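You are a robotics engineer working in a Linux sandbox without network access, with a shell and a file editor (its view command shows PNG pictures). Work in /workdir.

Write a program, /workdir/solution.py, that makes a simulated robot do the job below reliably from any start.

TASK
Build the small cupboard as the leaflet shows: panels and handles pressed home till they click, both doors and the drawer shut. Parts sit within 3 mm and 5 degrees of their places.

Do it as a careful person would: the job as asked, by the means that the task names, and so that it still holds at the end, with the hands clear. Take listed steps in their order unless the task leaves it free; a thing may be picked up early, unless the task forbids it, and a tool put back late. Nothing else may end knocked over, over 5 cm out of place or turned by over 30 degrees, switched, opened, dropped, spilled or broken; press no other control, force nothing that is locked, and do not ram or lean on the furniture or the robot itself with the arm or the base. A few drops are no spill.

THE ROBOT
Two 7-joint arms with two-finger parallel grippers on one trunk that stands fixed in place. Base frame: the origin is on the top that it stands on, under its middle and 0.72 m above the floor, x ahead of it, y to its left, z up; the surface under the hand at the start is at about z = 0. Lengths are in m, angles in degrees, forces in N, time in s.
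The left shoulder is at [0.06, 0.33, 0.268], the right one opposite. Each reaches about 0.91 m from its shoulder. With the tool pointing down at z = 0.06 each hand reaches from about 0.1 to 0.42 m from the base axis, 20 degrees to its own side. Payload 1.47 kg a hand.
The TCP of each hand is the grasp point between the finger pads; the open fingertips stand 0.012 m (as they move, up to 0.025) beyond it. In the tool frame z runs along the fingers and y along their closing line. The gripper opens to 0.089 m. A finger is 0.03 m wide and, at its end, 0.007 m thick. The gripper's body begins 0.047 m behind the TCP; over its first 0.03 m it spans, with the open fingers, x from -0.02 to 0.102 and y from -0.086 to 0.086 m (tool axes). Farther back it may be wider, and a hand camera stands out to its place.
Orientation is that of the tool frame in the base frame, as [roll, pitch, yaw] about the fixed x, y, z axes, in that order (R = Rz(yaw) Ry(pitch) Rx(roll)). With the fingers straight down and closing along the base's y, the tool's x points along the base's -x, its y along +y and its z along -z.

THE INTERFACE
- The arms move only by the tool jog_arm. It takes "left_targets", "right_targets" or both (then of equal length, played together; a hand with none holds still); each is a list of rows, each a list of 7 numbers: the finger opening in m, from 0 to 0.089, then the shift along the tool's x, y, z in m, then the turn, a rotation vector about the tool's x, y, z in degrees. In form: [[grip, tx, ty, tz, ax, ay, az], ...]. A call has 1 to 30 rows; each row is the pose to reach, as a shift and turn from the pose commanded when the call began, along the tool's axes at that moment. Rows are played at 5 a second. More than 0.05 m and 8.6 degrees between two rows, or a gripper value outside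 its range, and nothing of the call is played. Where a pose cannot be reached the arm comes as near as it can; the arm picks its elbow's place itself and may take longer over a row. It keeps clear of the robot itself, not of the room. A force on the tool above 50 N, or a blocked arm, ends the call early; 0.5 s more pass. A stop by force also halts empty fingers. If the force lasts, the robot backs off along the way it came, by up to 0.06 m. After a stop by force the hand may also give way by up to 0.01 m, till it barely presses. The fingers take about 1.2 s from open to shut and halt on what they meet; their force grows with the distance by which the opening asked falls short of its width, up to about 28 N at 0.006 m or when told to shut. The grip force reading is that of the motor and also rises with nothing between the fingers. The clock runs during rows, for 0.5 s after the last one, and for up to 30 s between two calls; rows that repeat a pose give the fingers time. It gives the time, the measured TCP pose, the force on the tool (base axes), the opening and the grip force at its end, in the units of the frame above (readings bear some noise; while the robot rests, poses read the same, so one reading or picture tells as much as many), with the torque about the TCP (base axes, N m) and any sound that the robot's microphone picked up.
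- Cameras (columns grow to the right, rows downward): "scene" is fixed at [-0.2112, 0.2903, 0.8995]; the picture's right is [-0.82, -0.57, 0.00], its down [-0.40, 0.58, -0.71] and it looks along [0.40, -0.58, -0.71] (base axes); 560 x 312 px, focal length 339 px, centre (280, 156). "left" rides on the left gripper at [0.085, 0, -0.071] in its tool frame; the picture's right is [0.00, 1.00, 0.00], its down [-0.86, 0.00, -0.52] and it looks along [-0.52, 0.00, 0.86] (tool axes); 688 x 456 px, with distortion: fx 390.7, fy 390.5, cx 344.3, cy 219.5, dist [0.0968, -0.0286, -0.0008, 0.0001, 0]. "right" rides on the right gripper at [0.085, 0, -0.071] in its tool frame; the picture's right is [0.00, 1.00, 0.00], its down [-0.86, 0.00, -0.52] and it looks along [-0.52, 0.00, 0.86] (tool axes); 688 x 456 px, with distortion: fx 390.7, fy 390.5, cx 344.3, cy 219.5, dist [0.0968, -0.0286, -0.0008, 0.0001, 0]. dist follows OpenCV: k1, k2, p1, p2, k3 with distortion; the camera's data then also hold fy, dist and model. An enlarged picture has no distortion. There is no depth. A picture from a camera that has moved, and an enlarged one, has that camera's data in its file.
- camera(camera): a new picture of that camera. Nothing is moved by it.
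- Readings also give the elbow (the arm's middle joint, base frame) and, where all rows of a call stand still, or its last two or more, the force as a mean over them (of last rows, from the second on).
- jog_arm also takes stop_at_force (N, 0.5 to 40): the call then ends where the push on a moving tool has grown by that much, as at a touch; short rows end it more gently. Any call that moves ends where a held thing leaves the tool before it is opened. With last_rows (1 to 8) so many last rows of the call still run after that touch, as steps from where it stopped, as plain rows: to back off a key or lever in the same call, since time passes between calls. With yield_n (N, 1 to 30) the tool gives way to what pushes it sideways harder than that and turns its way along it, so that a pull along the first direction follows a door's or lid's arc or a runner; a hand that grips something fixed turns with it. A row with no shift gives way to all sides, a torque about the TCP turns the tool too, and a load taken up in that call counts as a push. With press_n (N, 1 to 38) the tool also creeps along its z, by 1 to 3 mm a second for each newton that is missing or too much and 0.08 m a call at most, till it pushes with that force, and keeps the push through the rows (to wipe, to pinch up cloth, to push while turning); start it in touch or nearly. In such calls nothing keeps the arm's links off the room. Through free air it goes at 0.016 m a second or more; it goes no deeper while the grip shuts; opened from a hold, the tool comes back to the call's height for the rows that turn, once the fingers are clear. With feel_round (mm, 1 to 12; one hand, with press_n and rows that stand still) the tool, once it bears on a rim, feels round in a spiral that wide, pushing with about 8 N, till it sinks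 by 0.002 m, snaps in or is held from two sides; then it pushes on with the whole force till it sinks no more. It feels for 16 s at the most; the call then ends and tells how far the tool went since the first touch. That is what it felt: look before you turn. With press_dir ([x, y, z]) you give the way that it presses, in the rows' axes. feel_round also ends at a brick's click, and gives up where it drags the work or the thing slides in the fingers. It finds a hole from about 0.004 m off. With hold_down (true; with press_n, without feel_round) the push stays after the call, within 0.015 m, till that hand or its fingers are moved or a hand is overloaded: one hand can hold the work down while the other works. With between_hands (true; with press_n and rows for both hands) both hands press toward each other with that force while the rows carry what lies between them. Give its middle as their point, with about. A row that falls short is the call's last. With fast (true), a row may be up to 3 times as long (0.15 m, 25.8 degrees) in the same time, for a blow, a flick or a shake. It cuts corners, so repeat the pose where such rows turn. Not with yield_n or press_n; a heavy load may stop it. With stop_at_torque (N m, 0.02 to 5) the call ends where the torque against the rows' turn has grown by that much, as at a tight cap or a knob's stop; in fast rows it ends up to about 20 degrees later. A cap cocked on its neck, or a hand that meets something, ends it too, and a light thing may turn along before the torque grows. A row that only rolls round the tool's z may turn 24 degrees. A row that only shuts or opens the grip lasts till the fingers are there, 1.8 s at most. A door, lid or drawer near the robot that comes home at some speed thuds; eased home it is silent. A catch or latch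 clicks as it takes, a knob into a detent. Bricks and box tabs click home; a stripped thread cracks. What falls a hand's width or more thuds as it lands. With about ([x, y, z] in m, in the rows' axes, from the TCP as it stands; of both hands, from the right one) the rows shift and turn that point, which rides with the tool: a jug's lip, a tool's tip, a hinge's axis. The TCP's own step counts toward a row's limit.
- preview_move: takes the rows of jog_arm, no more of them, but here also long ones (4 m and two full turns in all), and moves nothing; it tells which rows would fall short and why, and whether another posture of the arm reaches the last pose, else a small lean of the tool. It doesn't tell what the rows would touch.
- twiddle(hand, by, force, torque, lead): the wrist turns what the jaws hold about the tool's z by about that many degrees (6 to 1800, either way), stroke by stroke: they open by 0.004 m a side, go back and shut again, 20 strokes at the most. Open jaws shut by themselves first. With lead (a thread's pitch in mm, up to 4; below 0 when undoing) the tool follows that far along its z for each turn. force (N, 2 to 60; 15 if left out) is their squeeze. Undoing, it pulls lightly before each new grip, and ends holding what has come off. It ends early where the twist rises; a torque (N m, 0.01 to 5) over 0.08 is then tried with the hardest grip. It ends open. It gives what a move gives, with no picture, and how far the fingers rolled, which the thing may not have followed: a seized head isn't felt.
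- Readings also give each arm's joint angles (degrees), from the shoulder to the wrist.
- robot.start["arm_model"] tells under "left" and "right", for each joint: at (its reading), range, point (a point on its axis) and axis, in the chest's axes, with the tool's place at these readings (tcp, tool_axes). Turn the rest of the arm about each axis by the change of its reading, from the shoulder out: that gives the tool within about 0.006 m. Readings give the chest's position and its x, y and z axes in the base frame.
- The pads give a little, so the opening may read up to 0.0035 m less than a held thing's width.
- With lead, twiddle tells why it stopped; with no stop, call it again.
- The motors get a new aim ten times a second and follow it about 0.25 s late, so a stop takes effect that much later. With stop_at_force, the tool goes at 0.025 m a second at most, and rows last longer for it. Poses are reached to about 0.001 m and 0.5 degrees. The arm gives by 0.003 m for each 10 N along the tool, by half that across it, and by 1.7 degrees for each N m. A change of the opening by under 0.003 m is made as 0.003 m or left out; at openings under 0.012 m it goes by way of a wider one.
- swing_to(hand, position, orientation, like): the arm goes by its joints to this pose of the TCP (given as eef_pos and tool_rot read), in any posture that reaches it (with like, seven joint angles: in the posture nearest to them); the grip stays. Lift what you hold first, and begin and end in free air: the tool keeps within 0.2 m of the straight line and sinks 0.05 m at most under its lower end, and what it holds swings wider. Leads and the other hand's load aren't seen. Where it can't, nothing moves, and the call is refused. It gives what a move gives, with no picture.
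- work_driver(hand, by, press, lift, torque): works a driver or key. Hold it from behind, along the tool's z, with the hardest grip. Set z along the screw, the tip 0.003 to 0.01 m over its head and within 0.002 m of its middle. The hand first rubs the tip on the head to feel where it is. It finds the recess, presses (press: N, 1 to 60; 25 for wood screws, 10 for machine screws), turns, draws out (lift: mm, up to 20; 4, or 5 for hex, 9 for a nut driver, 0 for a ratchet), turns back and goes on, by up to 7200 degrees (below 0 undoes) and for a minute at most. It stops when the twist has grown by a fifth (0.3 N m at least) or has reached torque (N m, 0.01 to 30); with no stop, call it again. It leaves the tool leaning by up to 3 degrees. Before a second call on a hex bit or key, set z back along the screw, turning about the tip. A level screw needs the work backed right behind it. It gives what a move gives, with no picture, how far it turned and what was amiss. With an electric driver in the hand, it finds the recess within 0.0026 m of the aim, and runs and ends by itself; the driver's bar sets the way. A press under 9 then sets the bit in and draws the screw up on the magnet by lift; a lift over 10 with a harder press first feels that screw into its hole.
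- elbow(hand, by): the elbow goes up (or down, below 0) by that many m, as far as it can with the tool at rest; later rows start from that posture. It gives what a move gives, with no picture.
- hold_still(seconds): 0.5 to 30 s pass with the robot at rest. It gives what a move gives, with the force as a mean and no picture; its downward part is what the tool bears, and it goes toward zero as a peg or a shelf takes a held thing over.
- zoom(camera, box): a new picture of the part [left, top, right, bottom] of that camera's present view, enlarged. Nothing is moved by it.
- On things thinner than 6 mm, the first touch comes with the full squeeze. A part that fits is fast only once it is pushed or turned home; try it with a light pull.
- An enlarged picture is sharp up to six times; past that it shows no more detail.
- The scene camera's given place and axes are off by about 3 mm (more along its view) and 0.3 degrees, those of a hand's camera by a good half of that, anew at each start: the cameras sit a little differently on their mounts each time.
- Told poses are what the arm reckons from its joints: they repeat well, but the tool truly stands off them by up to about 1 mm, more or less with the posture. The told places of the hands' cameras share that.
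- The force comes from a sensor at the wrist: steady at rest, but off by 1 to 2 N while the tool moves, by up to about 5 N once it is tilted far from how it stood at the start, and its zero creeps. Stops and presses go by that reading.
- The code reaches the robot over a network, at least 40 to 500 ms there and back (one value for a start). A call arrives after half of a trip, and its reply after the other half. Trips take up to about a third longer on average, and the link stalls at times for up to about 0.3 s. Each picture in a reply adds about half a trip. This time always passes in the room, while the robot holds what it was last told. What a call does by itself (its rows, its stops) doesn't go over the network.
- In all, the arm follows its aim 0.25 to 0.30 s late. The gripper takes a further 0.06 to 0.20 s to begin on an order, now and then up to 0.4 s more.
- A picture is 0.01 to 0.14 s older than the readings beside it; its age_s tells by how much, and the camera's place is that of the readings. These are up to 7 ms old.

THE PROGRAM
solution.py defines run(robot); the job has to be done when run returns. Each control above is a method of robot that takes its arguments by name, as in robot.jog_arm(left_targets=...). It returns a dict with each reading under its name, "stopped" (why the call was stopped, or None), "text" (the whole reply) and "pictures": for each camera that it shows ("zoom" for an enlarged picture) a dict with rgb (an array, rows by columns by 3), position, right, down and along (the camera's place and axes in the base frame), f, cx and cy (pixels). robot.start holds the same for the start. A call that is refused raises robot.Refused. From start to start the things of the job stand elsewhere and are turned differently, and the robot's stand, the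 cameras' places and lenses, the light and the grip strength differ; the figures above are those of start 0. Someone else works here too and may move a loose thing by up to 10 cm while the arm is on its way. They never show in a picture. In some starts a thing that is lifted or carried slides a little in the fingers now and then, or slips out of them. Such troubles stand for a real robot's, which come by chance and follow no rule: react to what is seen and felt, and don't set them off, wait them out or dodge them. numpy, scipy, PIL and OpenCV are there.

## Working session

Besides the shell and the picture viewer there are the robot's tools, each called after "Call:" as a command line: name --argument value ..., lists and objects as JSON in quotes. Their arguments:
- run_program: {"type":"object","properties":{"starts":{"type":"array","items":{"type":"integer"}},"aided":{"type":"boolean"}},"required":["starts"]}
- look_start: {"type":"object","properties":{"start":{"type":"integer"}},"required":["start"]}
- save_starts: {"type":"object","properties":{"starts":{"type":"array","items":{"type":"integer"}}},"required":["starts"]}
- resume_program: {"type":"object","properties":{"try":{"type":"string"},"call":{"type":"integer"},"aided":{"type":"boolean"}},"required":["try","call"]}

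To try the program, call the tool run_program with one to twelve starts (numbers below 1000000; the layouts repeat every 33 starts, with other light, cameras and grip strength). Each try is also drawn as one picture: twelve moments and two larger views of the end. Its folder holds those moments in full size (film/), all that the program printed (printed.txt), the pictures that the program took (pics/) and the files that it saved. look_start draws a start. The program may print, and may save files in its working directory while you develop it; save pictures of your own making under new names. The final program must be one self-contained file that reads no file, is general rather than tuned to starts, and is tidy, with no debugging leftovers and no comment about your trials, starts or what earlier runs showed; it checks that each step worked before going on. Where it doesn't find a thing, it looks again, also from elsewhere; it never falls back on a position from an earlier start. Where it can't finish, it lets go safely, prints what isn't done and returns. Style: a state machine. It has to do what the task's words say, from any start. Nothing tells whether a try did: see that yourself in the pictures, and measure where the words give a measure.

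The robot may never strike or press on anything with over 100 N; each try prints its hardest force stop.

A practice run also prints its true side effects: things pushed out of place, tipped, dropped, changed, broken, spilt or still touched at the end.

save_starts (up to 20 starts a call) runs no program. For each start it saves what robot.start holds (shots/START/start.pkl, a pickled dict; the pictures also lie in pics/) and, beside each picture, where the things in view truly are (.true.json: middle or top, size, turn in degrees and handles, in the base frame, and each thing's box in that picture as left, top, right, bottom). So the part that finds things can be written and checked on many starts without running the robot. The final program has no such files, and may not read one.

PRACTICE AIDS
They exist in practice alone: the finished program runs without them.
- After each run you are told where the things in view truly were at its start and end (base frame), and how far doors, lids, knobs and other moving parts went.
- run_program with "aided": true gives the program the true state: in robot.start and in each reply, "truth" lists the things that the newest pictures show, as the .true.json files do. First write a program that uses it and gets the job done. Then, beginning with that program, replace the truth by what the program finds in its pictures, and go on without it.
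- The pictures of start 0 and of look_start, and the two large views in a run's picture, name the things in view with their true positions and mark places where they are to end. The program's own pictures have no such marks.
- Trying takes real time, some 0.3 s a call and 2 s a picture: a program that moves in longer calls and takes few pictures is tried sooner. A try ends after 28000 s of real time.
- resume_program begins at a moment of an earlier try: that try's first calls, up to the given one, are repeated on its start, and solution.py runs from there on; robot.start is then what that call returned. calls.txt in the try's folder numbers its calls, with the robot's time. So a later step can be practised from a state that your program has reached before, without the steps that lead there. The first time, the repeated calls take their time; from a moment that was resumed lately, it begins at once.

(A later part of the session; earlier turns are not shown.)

```bash
cd /workdir && wc src/*.py dev/hooks.py
```

```text
   119    420   3118 src/01_head.py
   176   1037   7774 src/02_shapes.py
   270   1650  13508 src/03_arm.py
   189   1556  10245 src/04_parts.py
   412   2856  22159 src/05_vision.py
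   200   1180  10113 src/06_world.py
   282   1757  15308 src/07_sight.py
   204   1532  12154 src/08_plan.py
   477   2640  24088 src/09_build.py
   179    807  11151 dev/hooks.py
  2508  15435 129618 total
```

```bash
cd /workdir && cat src/08_plan.py
```

```text
# ---------------------------------------------------------------- the leaflet's steps, and which hand takes what

@dataclass(eq=False)
class Step:
    """One part's step. Shifts are from its seat, in the cupboard's axes."""
    kind: Kind
    seat: np.ndarray                                    # its frame in the cupboard
    way: tuple                                          # the shifts through which it comes
    ledge: np.ndarray                                   # a shift at which it would rest beside its seat
    spots: tuple                                        # its points (mm) on which fingertips can press it home
    push: float = 0.0                                   # how hard it is pushed in the hand, if it clicks
    short: np.ndarray = field(default_factory=shift)    # the shift at which the hand leaves it
    pokes: int = 0


def steps_of_leaflet():
    def lowered(x, y, high=45, ledge=8):
        return (mm(x, y, high), mm(x, y, ledge + 6), mm(z=ledge + 6)), mm(x, y, ledge)

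    def panels(back, side, z, top):
        return [Step(back, mm(0, 52, z), *lowered(7, 0), [(0, 0, top + 8)], 32),
                *[Step(side, mm(82 * s, 0, z) @ turn("z", 90), *lowered(0, -7, top + 40), [(0, 0, top + 8)], 32)
                  for s in BOTH]]

    return [*panels(TALL_BACK, TALL_SIDE, 22, 100),
            *[Step(kind, mm(43 * s, -53, 22), *lowered(7 * s, -4, 140), [(-25 * s, -5, 45), (-25 * s, -23, 80)])
              for kind, s in zip(DOORS, BOTH)],
            *[Step(CLIP, mm(25.75 * s, -53, 102.4), *lowered(24 * s, 7, 50, 19), [(0, 0, 18)], 32) for s in BOTH],
            Step(SHELF, mm(z=122), *lowered(0, 7), [(0, 30, 30), (-75, 0, 22), (75, 0, 22)], 42),
            *panels(LOW_BACK, LOW_SIDE, 144, 55),
            Step(TOP, mm(z=199), *lowered(0, 7), [(0, 45, 14), (-72, 0, 14), (72, 0, 14)], 42),
            Step(HANDLE, mm(z=223), *lowered(7, 0), [(0, 0, 40), (-30, 0, 40), (30, 0, 40)], 25),
            Step(DRAWER, mm(0, -57.5, 144), (mm(0, -125, 25), mm(0, -117, 1.5)), None, [(0, -19.5, 24)],
                 short=mm(y=-37.5))]


@dataclass
class Move:
    """One carry: of what, by which arm and grasp, from which posture to which, and to where. `then` is the
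    carry by the other hand, if that takes the thing over in the air."""
    thing: Thing
    arm: Arm
    grasp: Grasp
    taking: np.ndarray
    putting: np.ndarray
    goal: np.ndarray
    cost: float
    final: bool = False
    then: "Move" = None


LOW = (mm(z=8),)


class Planner(Sight):
    """Chooses arms and grasps, and places to set a part down where it has to be taken anew."""

    def __init__(self, robot):
        super().__init__(robot)
        self.failures = Counter()
        self.meeting = cache(self.meeting)

    def holds(self, thing, pose, way=(mm(z=60),), exact=False):
        """The arms and grasps that can take or leave a thing at a pose, each with its cost and posture."""
        result, usable = {}, [grasp for grasp in thing.kind.grasps if not exact or grasp.cost < MAKESHIFT]
        for arm in self.arms:
            obstacles = self.obstacles(arm, [thing], planning=True)
            if pose is not thing.pose and clearance(moved(thing.kind.shape.solids, way[0] @ pose), obstacles) < 5 * MM:
                continue
            for grasp in usable:
                tool, hand = pose @ grasp.tool, hand_solids(grasp.opening)
                poses = [tool, tool @ mm(z=-25), tool @ mm(z=-50), *[T @ tool for T in way[::-1]]]
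                solids = moved(hand, poses)
                if lowest(solids) > 0.5 * MM and clearance(solids, obstacles) > 0.5 * MM:
                    loaded = np.vstack([hand, moved(thing.kind.shape.solids, inverse(grasp.tool))])
                    chain = self.follow(arm, [tool, *poses[2:]], loaded, obstacles)
                    if chain:
                        result[arm, grasp] = (grasp.cost + max(map(strain, chain)), chain[0])
        return result

    def clearings(self, thing):
        """Points of bare table with room for a part: one handy for each arm, and one for both."""
        grid, bare = self.bare
        radius = np.linalg.norm(np.ptp(thing.kind.shape.bounds, axis=0)) / 2
        room = cv2.distanceTransform(np.pad(bare[1:-1, 1:-1], 1), cv2.DIST_L2, 5) * CELL
        spots, room = grid[room > radius], room[room > radius]
        room = np.minimum(room, distances(spots, self.blockers(thing)).min(1) - 0.01)
        spots, room = spots[room > radius], room[room > radius]
        reaches = [np.linalg.norm(spots[:, :2] - arm.shoulder[:2], axis=1) for arm in self.arms]
        costs = (*[abs(reach - 0.38) for reach in reaches], 2 * np.maximum(*reaches))
        return spots[list({np.argmin(cost - 2 * np.minimum(room, 0.12)) for cost in costs if len(cost)})]

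    def layovers(self, thing):
        """Poses in which a part can be left for a while: in a free pocket, on the cupboard or on bare table."""
        taken = [other.pocket for other in self.standing([thing]) if other.pocket is not None]
        poses = [self.insert.pose @ pocket for pocket in pockets_for(thing.kind)
                 if all(gap(pocket, other)[0] > MM for other in taken)]
        if thing.kind is HANDLE and self.cupboard.kind.shape.bounds[1, 2] > 0.2:
            poses += [self.cupboard.pose @ turn("z", yaw) @ mm(0, 74 if yaw % 180 else 44, 213) @ twin
                      for yaw in (0, 90, 180, 270) for twin in HANDLE.twins]
        return poses + [thing.kind.laid(rest @ twin, spot, yaw) for spot, rest, twin, yaw in product(
            self.clearings(thing), thing.kind.rests(), thing.kind.twins, range(0, 360, 45))]

    def seats(self, thing, step):
        """The ways of holding a part at its seat, for each of the turns that leave it the same."""
        axes = frame(rotation=self.cupboard.pose[:3, :3])
        way = [axes @ T @ inverse(axes @ step.short) for T in step.way]
        poses = [self.cupboard.pose @ step.short @ step.seat @ twin for twin in thing.kind.twins]
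        return [(pose, self.holds(thing, pose, way, exact=True)) for pose in poses]

    def meeting(self, thing, giver, given, taken):
        """A pose in the air in which a thing can pass from one grasp to the other, with both postures; or None."""
        arms, pair = (giver, self.other(giver)), (given, taken)
        ways = [grasp.tool @ np.array([mm(z=-back) for back in (0, 50, 100)]) for grasp in pair]
        hands = [hand_solids(grasp.opening) for grasp in pair]
        if clearance(*map(moved, hands, ways)) < SELF_GAP + 4 * MM:
            return None
        across = unit((ways[1][2] - ways[0][2])[:3, 3]) * np.sign(arms[1].shoulder[1])
        aligned = frame(rotation=Rotation.align_vectors([Y], [across])[0].as_matrix())
        turns = [turn("z", yaw) @ turn("y", roll) @ aligned for yaw in (0, -35, 35) for roll in range(0, 360, 45)]
        turns.sort(key=lambda T: (T @ (given.tool + taken.tool))[2, 2])
        obstacles = [self.obstacles(arm, [thing], planning=True) for arm in arms]
        for T, place in product(turns[:15], ((0.36, 0, 0.3), (0.32, 0, 0.42))):
            pose = frame(place) @ T @ frame(-(given.tool + taken.tool)[:3, 3] / 2)
            chains = [clearance(moved(np.vstack([hand, moved(thing.kind.shape.solids, inverse(way[0]))]), pose @ way),
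                                near) > 0.025 and self.follow(arm, pose @ way, hand, near)
                      for arm, hand, way, near in zip(arms, hands, ways, obstacles)]
            if all(chain and strain(chain[0]) < 1.5 for chain in chains):
                return pose, chains[0][0], chains[1][0]
        return None

    def cheapest(self, thing, holds, targets):
        """The easiest carry from a set of holds to one of the (pose, holds) targets, by one hand if that can
        be done and else by both; or None."""
        pairs = [(cost + more + 0.2 * (last[0] is not self.cupboard.seen_by) + 5 * (first != last)
                  + 0.5 * sum(self.failures[thing, arm, grasp] for arm, grasp in {first, last}),
                  first, last, taking, putting, goal)
                 for first, (cost, taking) in holds.items() for goal, there in targets
                 for last, (more, putting) in there.items() if first == last or first[0] is not last[0]]
        for cost, first, last, taking, putting, goal in sorted(pairs, key=by_merit)[:100]:
            if first == last:
                return Move(thing, *first, taking, putting, goal, cost)
            if meeting := self.meeting(thing, *first, last[1]):
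                pose, giving, receiving = meeting
                return Move(thing, *first, taking, giving, pose, cost, then=Move(thing, *last, receiving, putting, goal, 0))
        return None

    def plan(self, thing, step):
        """The next carry that brings a part towards its seat."""
        self.meeting.cache_clear()
        here, targets, stations = self.holds(thing, thing.pose), self.seats(thing, step), []
        if move := self.make_way(thing, step, least(targets)):
            return move
        for hops in range(4 if here else 0):
            if move := self.cheapest(thing, here, targets):
                (move.then or move).final = hops == 0
                return move
            stations = stations or [(pose, self.holds(thing, pose, exact=self.pocket_at(thing.kind, pose) is not None))
                                    for pose in self.layovers(thing)]
            targets = [(pose, {key: (cost + move.cost, joints) for key, (cost, joints) in holds.items()})
                       for pose, holds in stations if (move := self.cheapest(thing, holds, targets))]
        raise Impasse(f"no hand can bring the {thing.kind.name} to its seat")

    def cramped(self):
        """How much too near the cupboard stands to a shoulder, which would sweep over it."""
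        footprint = moved(PLAIN_BOARD.shape.solids, self.cupboard.pose)
        return max(0, 0.165 - distances(np.array([around(arm, 0, 0) for arm in self.arms]), footprint).min())

    def make_way(self, thing, step, effort):
        """The smallest move of the cupboard after which the work on it is easy, or at least possible; or None."""
        cupboard, start = self.cupboard, self.cupboard.pose
        if effort < np.inf and (effort + 30 * self.cramped() < 1.5 or step.kind in (RIGHT_DOOR, CLIP, SHELF)):
            return None
        obstacles, shifts = self.obstacles(self.left, [cupboard], planning=True), np.arange(-4, 5) * 0.025
        changes = sorted(product(shifts, shifts, (0, -20, 20, -45, 45, -90, 90)),
                         key=lambda change: np.hypot(*change[:2]) / 0.04 + abs(change[2]) / 30)
        best, tries = (np.inf if effort == np.inf else 1.0, None), 60
        for x, y, yaw in changes[1:] if self.holds(cupboard, start, LOW) else ():
            cupboard.pose = goal = shift(x, y) @ start @ turn("z", yaw)
            way = np.array([mm(z=10) @ T for T in line(start, goal, 0.01)])
            if 30 * self.cramped() + 0.2 > best[0] or clearance(moved(cupboard.kind.shape.solids, way), obstacles) < 5 * MM:
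                continue
            bother, tries = least(self.seats(thing, step)) + 30 * self.cramped(), tries - 1
            if bother < best[0]:
                along, there = self.holds(cupboard, start, way[::-2] @ inverse(start)), self.holds(cupboard, goal, LOW)
                best = (bother, move) if (move := self.cheapest(cupboard, along, [(goal, there)])) else best
            if best[0] < 1 or (tries < 0 and best[0] < np.inf):
                break
        cupboard.pose = start
        return best[1]


def least(targets):
    """The lowest cost among (pose, holds) pairs."""
    return min((cost for _, holds in targets for cost, _ in holds.values()), default=np.inf)


def assembly(steps):
    """The cupboard after these steps. It can be lifted by the parts that are snapped into it."""
    holds = [replace(grasp, tool=step.seat @ grasp.tool) for step in steps if step.push and step.kind is not CLIP
             for grasp in step.kind.grasps if grasp.tool[2, 2] < -0.8]
    return Kind("cupboard", joined([(PLINTH, np.eye(4))] + [(step.kind, step.seat) for step in steps]), holds)
```

```bash
cd /workdir && cat src/09_build.py
```

```text
# ---------------------------------------------------------------- handling the parts

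ENTERED = 4.5 * MM
AROUND = sorted(product(np.arange(-2, 3) * 1.8, np.arange(-2, 3) * 1.6), key=np.linalg.norm)
HARDEST = 46


class Hands(Planner):
    """Takes, puts down and presses."""

    def take(self, move):
        """Looks at the thing from behind its grasp, grips it, and lifts it clear or has the other hand let go."""
        thing, arm, grasp, giver = move.thing, move.arm, move.grasp, self.other(move.arm)
        self.spread(arm, grasp.opening)
        for _ in range(2):
            expected = thing.pose
            self.approach(arm, thing, grasp, move.taking)
            if not self.observe(thing, arm, 0.35 if thing.seen_by else SEEN) and not giver.presenting:
                thing.lost, self.insert.lost = True, thing.pocket is not None
                raise Trouble(f"the {thing.kind.name} is not where it was")
            if gap(expected, thing.pose)[0] < 6 * MM:
                break
        tool, thing.seen_by = thing.pose @ grasp.tool, None
        above = thing.corners[:, 2].max() + 8 * MM - lowest(moved(arm.hand(), tool))
        near = tool @ shift(z=-np.clip(above / max(-tool[2, 2], 0.5), 0.015, 0.05))
        if clearance(moved(arm.hand(), [near, tool]), self.obstacles(arm, [thing])) < -1.5 * MM:
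            raise Trouble(f"the {thing.kind.name} has to be taken in another way")
        arm.settle(near)
        if arm.feel(frame((arm.aim - near)[:3, 3]) @ tool, 4, 4 * MM) and gap(arm.pose, tool)[0] > 2.5 * MM:
            arm.slide(near)
            raise Trouble(f"something is in the way of the fingers at the {thing.kind.name}")
        arm.grip(0)
        if abs(arm.width - grasp.width) > 3 * MM:
            arm.grip(grasp.opening)
            arm.slide(near)
            raise Trouble(f"the fingers missed the {thing.kind.name}")
        off = inverse(arm.pose) @ tool
        seat = shift(off[0, 3], 0, off[2, 3]) @ turn("y", np.degrees(rotation_vector(off)[1])) @ inverse(grasp.tool)
        arm.load = Load(thing, grasp, seat, None if giver.presenting else thing.pose)
        if giver.presenting:
            self.let_go(giver)
        elif thing is self.cupboard:
            arm.slide(LOW[0] @ arm.aim, 2 * MM)
        else:
            way, thing.pocket = UP if thing.pocket is None else thing.pose[:3, 2], None
            arm.slide(frame(way * 0.035) @ arm.aim, 8 * MM)

    def approach(self, arm, thing, grasp, joints):
        """Goes to where the camera sees the thing well: backed off from the grasp, and beside a thin thing."""
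        tool, hand = thing.pose @ grasp.tool, arm.hand()
        size = np.ptp(apply(inverse(tool), thing.corners)[:, :2], axis=0)
        obstacles = self.obstacles(arm, planning=True)
        aside = np.sign(self.insert.pose[:3, 1] @ tool[:3, 1]) * 0.06 * (size[1] < 0.025 < size[0] / 2)
        for back, side in product((0.085 + 0.7 * size.min(), 0.085, 0.05), (-aside, aside, 0)):
            pose = tool @ shift(0, side, -back)
            chain = self.follow(arm, [tool, tool @ shift(z=-back / 2), pose], hand, obstacles, joints)
            if chain and clearance(moved(hand, pose), obstacles) > (5 * MM if side else 0):
                return self.travel(arm, pose, chain[-1])
        raise Trouble(f"the {arm.side} arm cannot get at the {thing.kind.name}")

    def look_across(self, arm):
        """Has the other camera measure how far the load has slid between the fingers."""
        load, thing, other = arm.load, arm.load.thing, self.other(arm)
        middle, obstacles, hand = thing.middle, self.obstacles(other), hand_solids(WIDE)
        screens, offers = np.vstack([arm.links(arm.joints), MAST, *[each.solids for each in self.standing()]]), []
        for azimuth, tilt, distance in product(range(0, 360, 15), (70, 55), (0.27, 0.36, 0.48)):
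            vantage = looking(middle, distance, azimuth, tilt)
            eye = (vantage @ CAMERA)[:3, 3]
            facing = abs(unit(eye - middle) @ arm.pose[:3, 1])
            if (facing > 0.4 and distances(np.linspace(middle, eye, 12)[2:], screens).min() > 0.035
                    and clearance(moved(hand, vantage), obstacles) > 0.03
                    and (chain := self.follow(other, [vantage], hand, obstacles))):
                offers.append((strain(chain[0]) + distance - 4 * facing, vantage, chain[0]))
        self.spread(other, WIDE)
        for _, vantage, joints in sorted(offers, key=by_merit)[:6]:
            with suppress(Trouble):
                self.travel(other, vantage, joints, alone=False)
                break
        else:
            return
        self.observe(thing, other)
        seat = inverse(arm.pose) @ thing.pose
        seat = shift(y=(load.seat - seat)[1, 3]) @ seat
        if np.abs(apply(seat - load.seat, thing.kind.shape.corners)).max() > 2.5 * MM:
            load.seat = seat
        self.park(other)

    def lower(self, arm, goal, shifts):
        """Lets the load sink to the goal, shifted this way and that till it gets there. Gives what the
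        force read before the touch, or None."""
        for x, y in shifts:
            arm.settle(arm.holding(mm(z=14) @ goal @ mm(x, y)))
            rest, arm.heard = arm.force, ""
            for force in (3.5, 6, 8):
                touched = arm.feel(shift(z=-arm.height(goal) - 5 * MM) @ arm.aim, force)
                if not touched or not 2.5 * MM < arm.height(goal) < 6.5 * MM:
                    break
            if touched and (arm.height(goal) < ENTERED or "snap" in arm.heard):
                return rest
            if not touched:
                break
        arm.slide(mm(z=14 - arm.height(goal) / MM) @ arm.aim)
        return None

    def sound(self, arm, ledge):
        """Lowers the load onto a ledge, to learn how far it has slid down between the fingers."""
        above = mm(z=6) @ ledge
        if arm.feel(arm.holding(above), 3, 4 * MM) or arm.feel(arm.holding(mm(z=-4) @ ledge), 2.5):
            slid = arm.height(ledge)
            if MM < slid < 0.04:
                arm.load.seat = inverse(arm.pose) @ shift(z=-slid) @ arm.pose @ arm.load.seat
        arm.slide(arm.holding(above) if arm.height(above) < 0 else mm(z=6) @ arm.aim)

    def let_go(self, arm):
        """Opens the fingers and backs off."""
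        load, arm.load, arm.presenting = arm.load, None, False
        load.thing.seen_by = None
        arm.grip(load.grasp.opening)
        arm.slide(arm.aim @ mm(z=-50), 10 * MM)

    def put_down(self, arm, goal, joints=None):
        """Sets the load down on the table, in a pocket or on the cupboard."""
        thing = arm.load.thing
        pocket = self.pocket_at(thing.kind, goal)
        if thing is self.cupboard:
            arm.slide(arm.holding(LOW[0] @ goal), 8 * MM)
        else:
            self.travel(arm, arm.holding(mm(z=60) @ goal @ mm(y=0 if pocket is None else 9)), joints)
        if pocket is not None:
            goal = self.insert.pose @ pocket
            for shifts in (AROUND[:9], AROUND):
                self.sound(arm, goal @ mm(0, 9, 10.4) @ shift(z=-thing.kind.shape.bounds[0, 2]))
                arm.slide(arm.holding(mm(z=24) @ goal))
                if not arm.feel(arm.holding(mm(z=14) @ goal), 4) and self.lower(arm, goal, shifts) is not None:
                    break
                arm.slide(arm.holding(mm(z=140) @ goal), 0.015)
                self.look_across(arm)
            else:
                raise Trouble(f"the {thing.kind.name} does not go into its pocket")
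        elif thing is self.cupboard or not arm.feel(arm.holding(mm(z=14) @ goal), 4, 4 * MM):
            arm.feel(arm.holding(mm(z=-4) @ goal), 2.5)
        thing.pose, thing.pocket = shift(*(arm.pose @ arm.load.seat - goal)[:2, 3]) @ goal, pocket
        self.let_go(arm)

    def lay_aside(self, arm):
        """Lowers the load as it hangs, onto bare table if the arm gets there, and lets it go."""
        thing, hand, obstacles = arm.load.thing, arm.hand(), self.obstacles(arm, planning=True)
        hanging = frame(rotation=(arm.pose @ arm.load.seat)[:3, :3])
        rest = shift(z=MM - lowest(moved(hand, arm.holding(hanging)))) @ hanging
        for spot, yaw in product(self.clearings(thing), range(0, 360, 45)):
            tools = [arm.holding(mm(z=z) @ thing.kind.laid(rest, spot, yaw)) for z in (60, 0)]
            if clearance(moved(hand, tools), obstacles) > 0 and (chain := self.follow(arm, tools, hand, obstacles)):
                with suppress(Trouble):
                    self.travel(arm, tools[0], chain[0])
                break
        if arm.load:
            arm.feel(shift(z=-lowest(moved(hand, arm.aim)) - 4 * MM) @ arm.aim, 3, 3 * MM)
            thing.pose, thing.lost = arm.pose @ arm.load.seat, True
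            self.let_go(arm)

    def press(self, arm, most, rest):
        """Pushes down ever harder till it clicks, keeps the push straight, and eases it again. `rest` is
        what the force read before the touch."""
        start = arm.pose
        for force in np.linspace(most / 5, most, 5):
            goal = frame(-arm.give((UP * force - arm.force + rest) * [0.5, 0.5, 1])) @ arm.aim
            if "snap" in arm.heard or gap(arm.pose, start)[0] > 0.015 or not arm.jog(line(arm.aim, goal, MM) + [goal]):
                break
        arm.jog([frame(arm.give(arm.force - rest)) @ arm.aim] * 2)
        return "snap" in arm.heard

    def point_at(self, thing, spot, way, run=0.0, leans=(0,)):
        """Brings the shut fingers of a hand 12 mm before a spot that is to be pushed, and gives that arm."""
        hand, offers = hand_solids(0), []
        tip = apply(shift(z=fingertips(0)), corners_of(np.array([[-16, -7, 0], [16, 7, 0]]) * MM))
        for arm, lean, yaw in product(self.arms, leans, (0, 90, 180, 270)):
            tool = frame(rotation=self.cupboard.pose[:3, :3]) @ turn("x", lean) @ turn("z", yaw) @ DOWN
            ends = apply(tool, tip)
            tool[:3, 3] = spot - ends.mean(0) - way * np.max((ends - ends.mean(0)) @ way)
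            poses = [frame(way * ahead) @ tool for ahead in (-12 * MM, -4 * MM, run - 2 * MM)]
            obstacles = self.obstacles(arm, [thing], planning=True)
            room = min(clearance(moved(hand, poses), obstacles), clearance(moved(hand, poses[:2]), thing.solids))
            if room > MM and (chain := self.follow(arm, poses, hand, obstacles)):
                effort = strain(chain[0]) + np.abs(chain[0] - arm.joints).max() / 200
                offers.append((effort + (arm is not self.cupboard.seen_by), arm, poses[0], chain[0]))
        if not offers:
            return None
        _, arm, start, joints = min(offers, key=by_merit)
        self.spread(arm, 0)
        self.travel(arm, start, joints)
        arm.settle(start)
        return arm


# ---------------------------------------------------------------- the state machine

PATIENCE = 8


class Builder(Hands):
    """Each state is a method that does its part of the work and gives the next state."""

    def __init__(self, robot):
        super().__init__(robot)
        self.steps, self.done = steps_of_leaflet(), []
        self.surveyed, self.checked = False, True
        self.move = self.twin = self.placed = None
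        self.troubles, self.misses = Counter(), 0

    def run(self):
        state = self.choose
        while state:
            try:
                state = state()
            except Trouble as trouble:
                print(f"Trouble: {trouble}.")
                self.troubles[len(self.done)] += trouble.weight
                if self.move:
                    self.failures[self.move.thing, self.move.arm, self.move.grasp] += 1
                state = self.recover if self.troubles[len(self.done)] < PATIENCE else None
        self.finish()

    @property
    def step(self):
        return self.steps[0]

    def seat(self, offset=np.eye(4)):
        """Where the part is to go, moved by `offset` in the cupboard's axes."""
        return self.cupboard.pose @ offset @ self.step.seat @ self.twin

    def choose(self):
        if not self.surveyed:
            return self.look_around
        if any(thing.lost for thing in self.things):
            return self.search
        if self.placed:
            return self.press_home if self.step.push else self.shut
        if not self.checked:
            return self.check
        if not self.steps:
            return None
        seat = (self.cupboard.pose @ self.step.seat)[:3, 3]
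        thing = min([thing for thing in self.things if thing.kind is self.step.kind],
                    key=lambda thing: (thing.pocket is not None, np.linalg.norm(thing.middle - seat)))
        self.move = self.plan(thing, self.step)
        return self.measure

    def look_around(self):
        if missing := self.survey(self.troubles[0] % 4):
            raise Trouble("not found: " + ", ".join(missing))
        self.surveyed = True
        return self.choose

    def search(self):
        self.cupboard.seen_by = self.insert.seen_by = None
        self.checked = not self.done
        for thing in self.things:
            if thing.lost:
                self.find(thing)
        return self.choose

    def measure(self):
        """Has the hand that is to carry the part measure where it comes from and where it goes."""
        move, last = self.move, self.move.then or self.move
        for arm in (self.other(move.arm), move.arm):
            if not arm.lens.calibrated:
                self.calibrate(arm)
        racking = self.pocket_at(move.thing.kind, last.goal) is not None
        for base, arm in ((self.insert, last.arm if racking else move.thing.pocket is not None and move.arm),
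                          (self.cupboard, last.final and last.arm)):
            if arm and base.seen_by is not arm:
                vantages = self.vantages(base, [arm]) or self.vantages(base)
                if vantages and base.seen_by is not vantages[0][0]:
                    self.inspect(base, vantages)
                    return self.choose
        return self.fetch

    def fetch(self):
        move = self.move
        turned = inverse(self.cupboard.pose @ self.step.seat) @ move.goal
        self.twin, self.misses = min(move.thing.kind.twins, key=lambda twin: gap(twin, turned)[1]), 0
        self.take(move)
        return self.present if move.then else self.bring if move.final else self.lay_over

    def present(self):
        """Holds the part out for the other hand to take."""
        arm = self.move.arm
        self.travel(arm, arm.holding(self.move.goal), self.move.putting)
        arm.presenting, self.move = True, self.move.then
        return self.fetch

    def lay_over(self):
        self.put_down(self.move.arm, self.move.goal, self.move.putting)
        return self.choose

    def bring(self):
        arm, step = self.move.arm, self.step
        self.travel(arm, arm.holding(self.seat(step.way[0])), self.move.putting)
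        if step.ledge is not None:
            self.sound(arm, self.seat(step.ledge))
        if arm.feel(arm.holding(self.seat(step.way[-1])), 5, 5 * MM):
            return self.realign
        return {CLIP: self.fit_clip, DRAWER: self.slide_drawer}.get(step.kind, self.insert_part)

    def realign(self):
        """After a miss: backs the part out, and measures anew how it is held and where it is to go."""
        arm = self.move.arm
        self.misses += 1
        back = self.seat(self.step.way[0])[:3, 3] - (arm.pose @ arm.load.seat)[:3, 3]
        for share in ([1, 1, 0], [0, 0, 1]) if self.step.kind is DRAWER else ([0, 0, 1], [1, 1, 0]):
            arm.slide(frame(back * share) @ arm.aim, 0.015)
        self.cupboard.seen_by = None
        if self.misses > (2 if self.step.kind in RACKED else 1):
            raise Trouble(f"the {self.step.kind.name} does not go into its seat")
        arm.slide(mm(z=max(0, 130 - self.step.way[0][2, 3] / MM)) @ arm.aim)
        self.look_across(arm)
        self.inspect(self.cupboard, self.vantages(self.cupboard, [arm]) or self.vantages(self.cupboard))
        return self.bring

    def insert_part(self):
        arm, step = self.move.arm, self.step
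        rest = self.lower(arm, self.seat(), AROUND[:13 if self.misses else 5])
        if rest is None:
            return self.realign
        clicked = step.push and self.press(arm, step.push, rest)
        return self.release if clicked or arm.height(self.seat()) < 3.5 * MM else self.realign

    def fit_clip(self):
        """The clip goes in tipped, till its low end meets the notch's end, and is then brought level."""
        arm, step = self.move.arm, self.step
        side = np.sign(step.seat[0, 3])
        pivot = step.seat @ mm(18 * side, 0, 13)

        def tipped(x, y, z, angle=8):
            return arm.holding(self.seat(mm(x * side, y, z) @ pivot @ turn("y", angle * side) @ inverse(pivot)))

        for y in (0, 1.3, -1.3, 2.6, -2.6):
            arm.settle(tipped(-2, y, 20))
            rest, arm.heard = arm.force, ""
            if not arm.feel(tipped(-2, y, 2.5), 3):
                break
        else:
            return self.realign
        for x in (0, 2, -2):
            rows = ((-1, 8), (0.3, 8), (1.5, 8), (1.5, 6), (1.5, 4), (1, 2), (0.5, 0), (0, 0), (0, 0))
            arm.jog([tipped(x + ahead, y, 2.5, angle) for ahead, angle in rows], stop_at_force=8)
            arm.feel(tipped(x, y, -2, 0), 4)
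            if arm.height(self.seat()) < 3.5 * MM:
                self.press(arm, step.push, rest)
                return self.release
            arm.trace([tipped(x, y, 7, 0), tipped(-2, y, 7), tipped(-2, y, 2.5)], 3 * MM)
        return self.realign

    def slide_drawer(self):
        """The drawer's back passes between shelf and top, and then between the sides. Where it catches,
        the torque tells on which side."""
        arm, cupboard, aside = self.move.arm, self.cupboard.pose, np.zeros(3)
        depth = DRAWER.shape.bounds[1, 1]

        def back():
            return apply(inverse(cupboard) @ arm.pose @ arm.load.seat, (0, depth, 0.026))

        def with_back_at(y):
            return arm.holding(self.seat(frame(aside) @ shift(0, y - depth - self.step.seat[1, 3], 1.5 * MM)))

        y = -0.062
        for _ in range(10):
            arm.settle(with_back_at(y - 3 * MM))
            force, torque = arm.force, arm.torque
            if not arm.nudge(with_back_at(max(y + 8 * MM, -0.036))):
                break
            lever = arm.pose[:3, 3] - apply(cupboard, back())
            away = np.cross(Y, (arm.torque - torque + np.cross(lever, arm.force - force)) @ cupboard[:3, :3])
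            y = back()[1]
            arm.slide(with_back_at(y - 3 * MM))
            aside += 1.3 * MM * np.sign(away) * (Z if y < -0.051 else X)
        else:
            return self.realign
        arm.nudge(with_back_at((self.step.short @ self.step.seat)[1, 3] + depth), 5 * MM, 2)
        return self.release if back()[1] > -0.02 else self.realign

    def release(self):
        arm, step = self.move.arm, self.step
        self.placed = arm.load.thing
        self.placed.pose = arm.pose @ arm.load.seat if step.kind is DRAWER else self.cupboard.pose @ step.seat
        if "snap" in arm.heard and step.push or step.kind in DOORS:
            self.count_in()
        self.let_go(arm)
        return self.choose

    def press_home(self):
        """Presses with shut fingers on a part that has not clicked in the hand."""
        for spot in self.step.spots:
            if arm := self.point_at(self.placed, apply(self.placed.pose, np.array(spot) * MM), -UP):
                rest, arm.heard = arm.force, ""
                if arm.feel(mm(z=-20) @ arm.aim, 4):
                    self.press(arm, HARDEST, rest)
                if "snap" in arm.heard:
                    self.count_in()
                arm.slide(mm(z=15) @ arm.aim)
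                if not self.placed:
                    return self.choose
        self.placed.lost, self.placed = True, None
        raise Trouble(f"the {self.step.kind.name} does not click")

    def shut(self):
        """Pushes a door or the drawer to."""
        step, part, way = self.step, self.placed, self.cupboard.pose[:3, 1]
        step.pokes += 1
        for spot in np.array(step.spots) * MM:
            run = apply(self.cupboard.pose @ step.seat - part.pose, spot) @ way
            solid = distances(spot[None], part.kind.shape.solids).min() < 2 * MM
            if arm := solid and self.point_at(part, apply(part.pose, spot), way, run, (0, 12, 25, 45, 65)):
                arm.nudge(frame(way * (12 * MM + run - 4 * MM)) @ arm.aim, 6 * MM, 2)
                arm.nudge(frame(way * (4 + 2 * step.pokes + 4 * (step.kind is DRAWER)) * MM) @ arm.aim)
                arm.slide(frame(-way * 0.015) @ arm.aim, 2 * MM)
                break
        self.count_in()
        return self.choose

    def count_in(self):
        """Books the placed part as one of the cupboard's."""
        print(f"The {self.step.kind.name} is in.")
        self.things.remove(self.placed)
        self.done.append(self.steps.pop(0))
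        self.cupboard.kind, self.placed, self.checked = assembly(self.done), None, False

    def check(self):
        """Looks where the cupboard stands, and after work on its front whether doors and drawer are shut."""
        cupboard, arm, last = self.cupboard, self.move.arm, self.done[-1].kind
        front = last in (*DOORS, CLIP, DRAWER) and (self.vantages(cupboard, [arm], sides=FRONT)
                                                    or self.vantages(cupboard, sides=FRONT))
        view = self.inspect(cupboard, front or self.vantages(cupboard, [arm]) or self.vantages(cupboard))
        for step in [step for step in self.done if front and not step.push]:
            group = [step] + [other for other in self.done if other.kind is CLIP and gap(other.seat, step.seat)[0] < 0.09
                              and step.kind in DOORS]
            kind = Kind(step.kind.name, joined([(each.kind, inverse(step.seat) @ each.seat) for each in group], 3))
            rest, seat = assembly([other for other in self.done if other not in group]), cupboard.pose @ step.seat
            others = np.vstack([self.blockers(cupboard), moved(rest.shape.solids, cupboard.pose)])
            freedom = (0.03, 1, 0.03, 0, 0, 0) if step.kind is DRAWER else (0.03, 0.03, 0.03, 0, 0, 1.5)
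            merit, pose = locate(kind.shape, seat, [view], others, freedom, seat @ mm(37 * np.sign(step.seat[0, 3])))
            ajar = step.spots[0][1] * MM - apply(inverse(seat) @ pose, np.array(step.spots[0]) * MM)[1]
            gone = merit < 0.4 and len(group) == 1
            if gone or merit > 0.55 and ajar > (2 + 0.7 * step.pokes) * MM:
                self.things.append(Thing(step.kind if gone else kind, pose, lost=gone))
                self.placed, cupboard.kind = None if gone else self.things[-1], rest
                self.done.remove(step)
                self.steps.insert(0, step)
                raise Trouble(f"the {step.kind.name} " + ("is not in its seat" if gone else "stands ajar"))
        self.checked = True
        return self.choose

    def recover(self):
        """Puts back what a hand holds, or lays it aside if that has failed."""
        self.left.presenting = self.right.presenting = False
        for arm in self.arms:
            if arm.load and arm.load.origin is None:
                self.lay_aside(arm)
            elif arm.load:
                origin, arm.load.origin = arm.load.origin, None
                self.put_down(arm, origin)
        return self.choose

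    def finish(self):
        self.left.presenting = self.right.presenting = False
        for action, arm in product((self.lay_aside, self.park), self.arms):
            with suppress(Trouble):
                if arm.load or action == self.park:
                    action(arm)
        if self.steps:
            print("Not done:", ", ".join(step.kind.name for step in self.steps))
        else:
            print("The cupboard is built." if self.checked else "The cupboard is built, but could not be looked over.")


def run(robot):
    Builder(robot).run()
```

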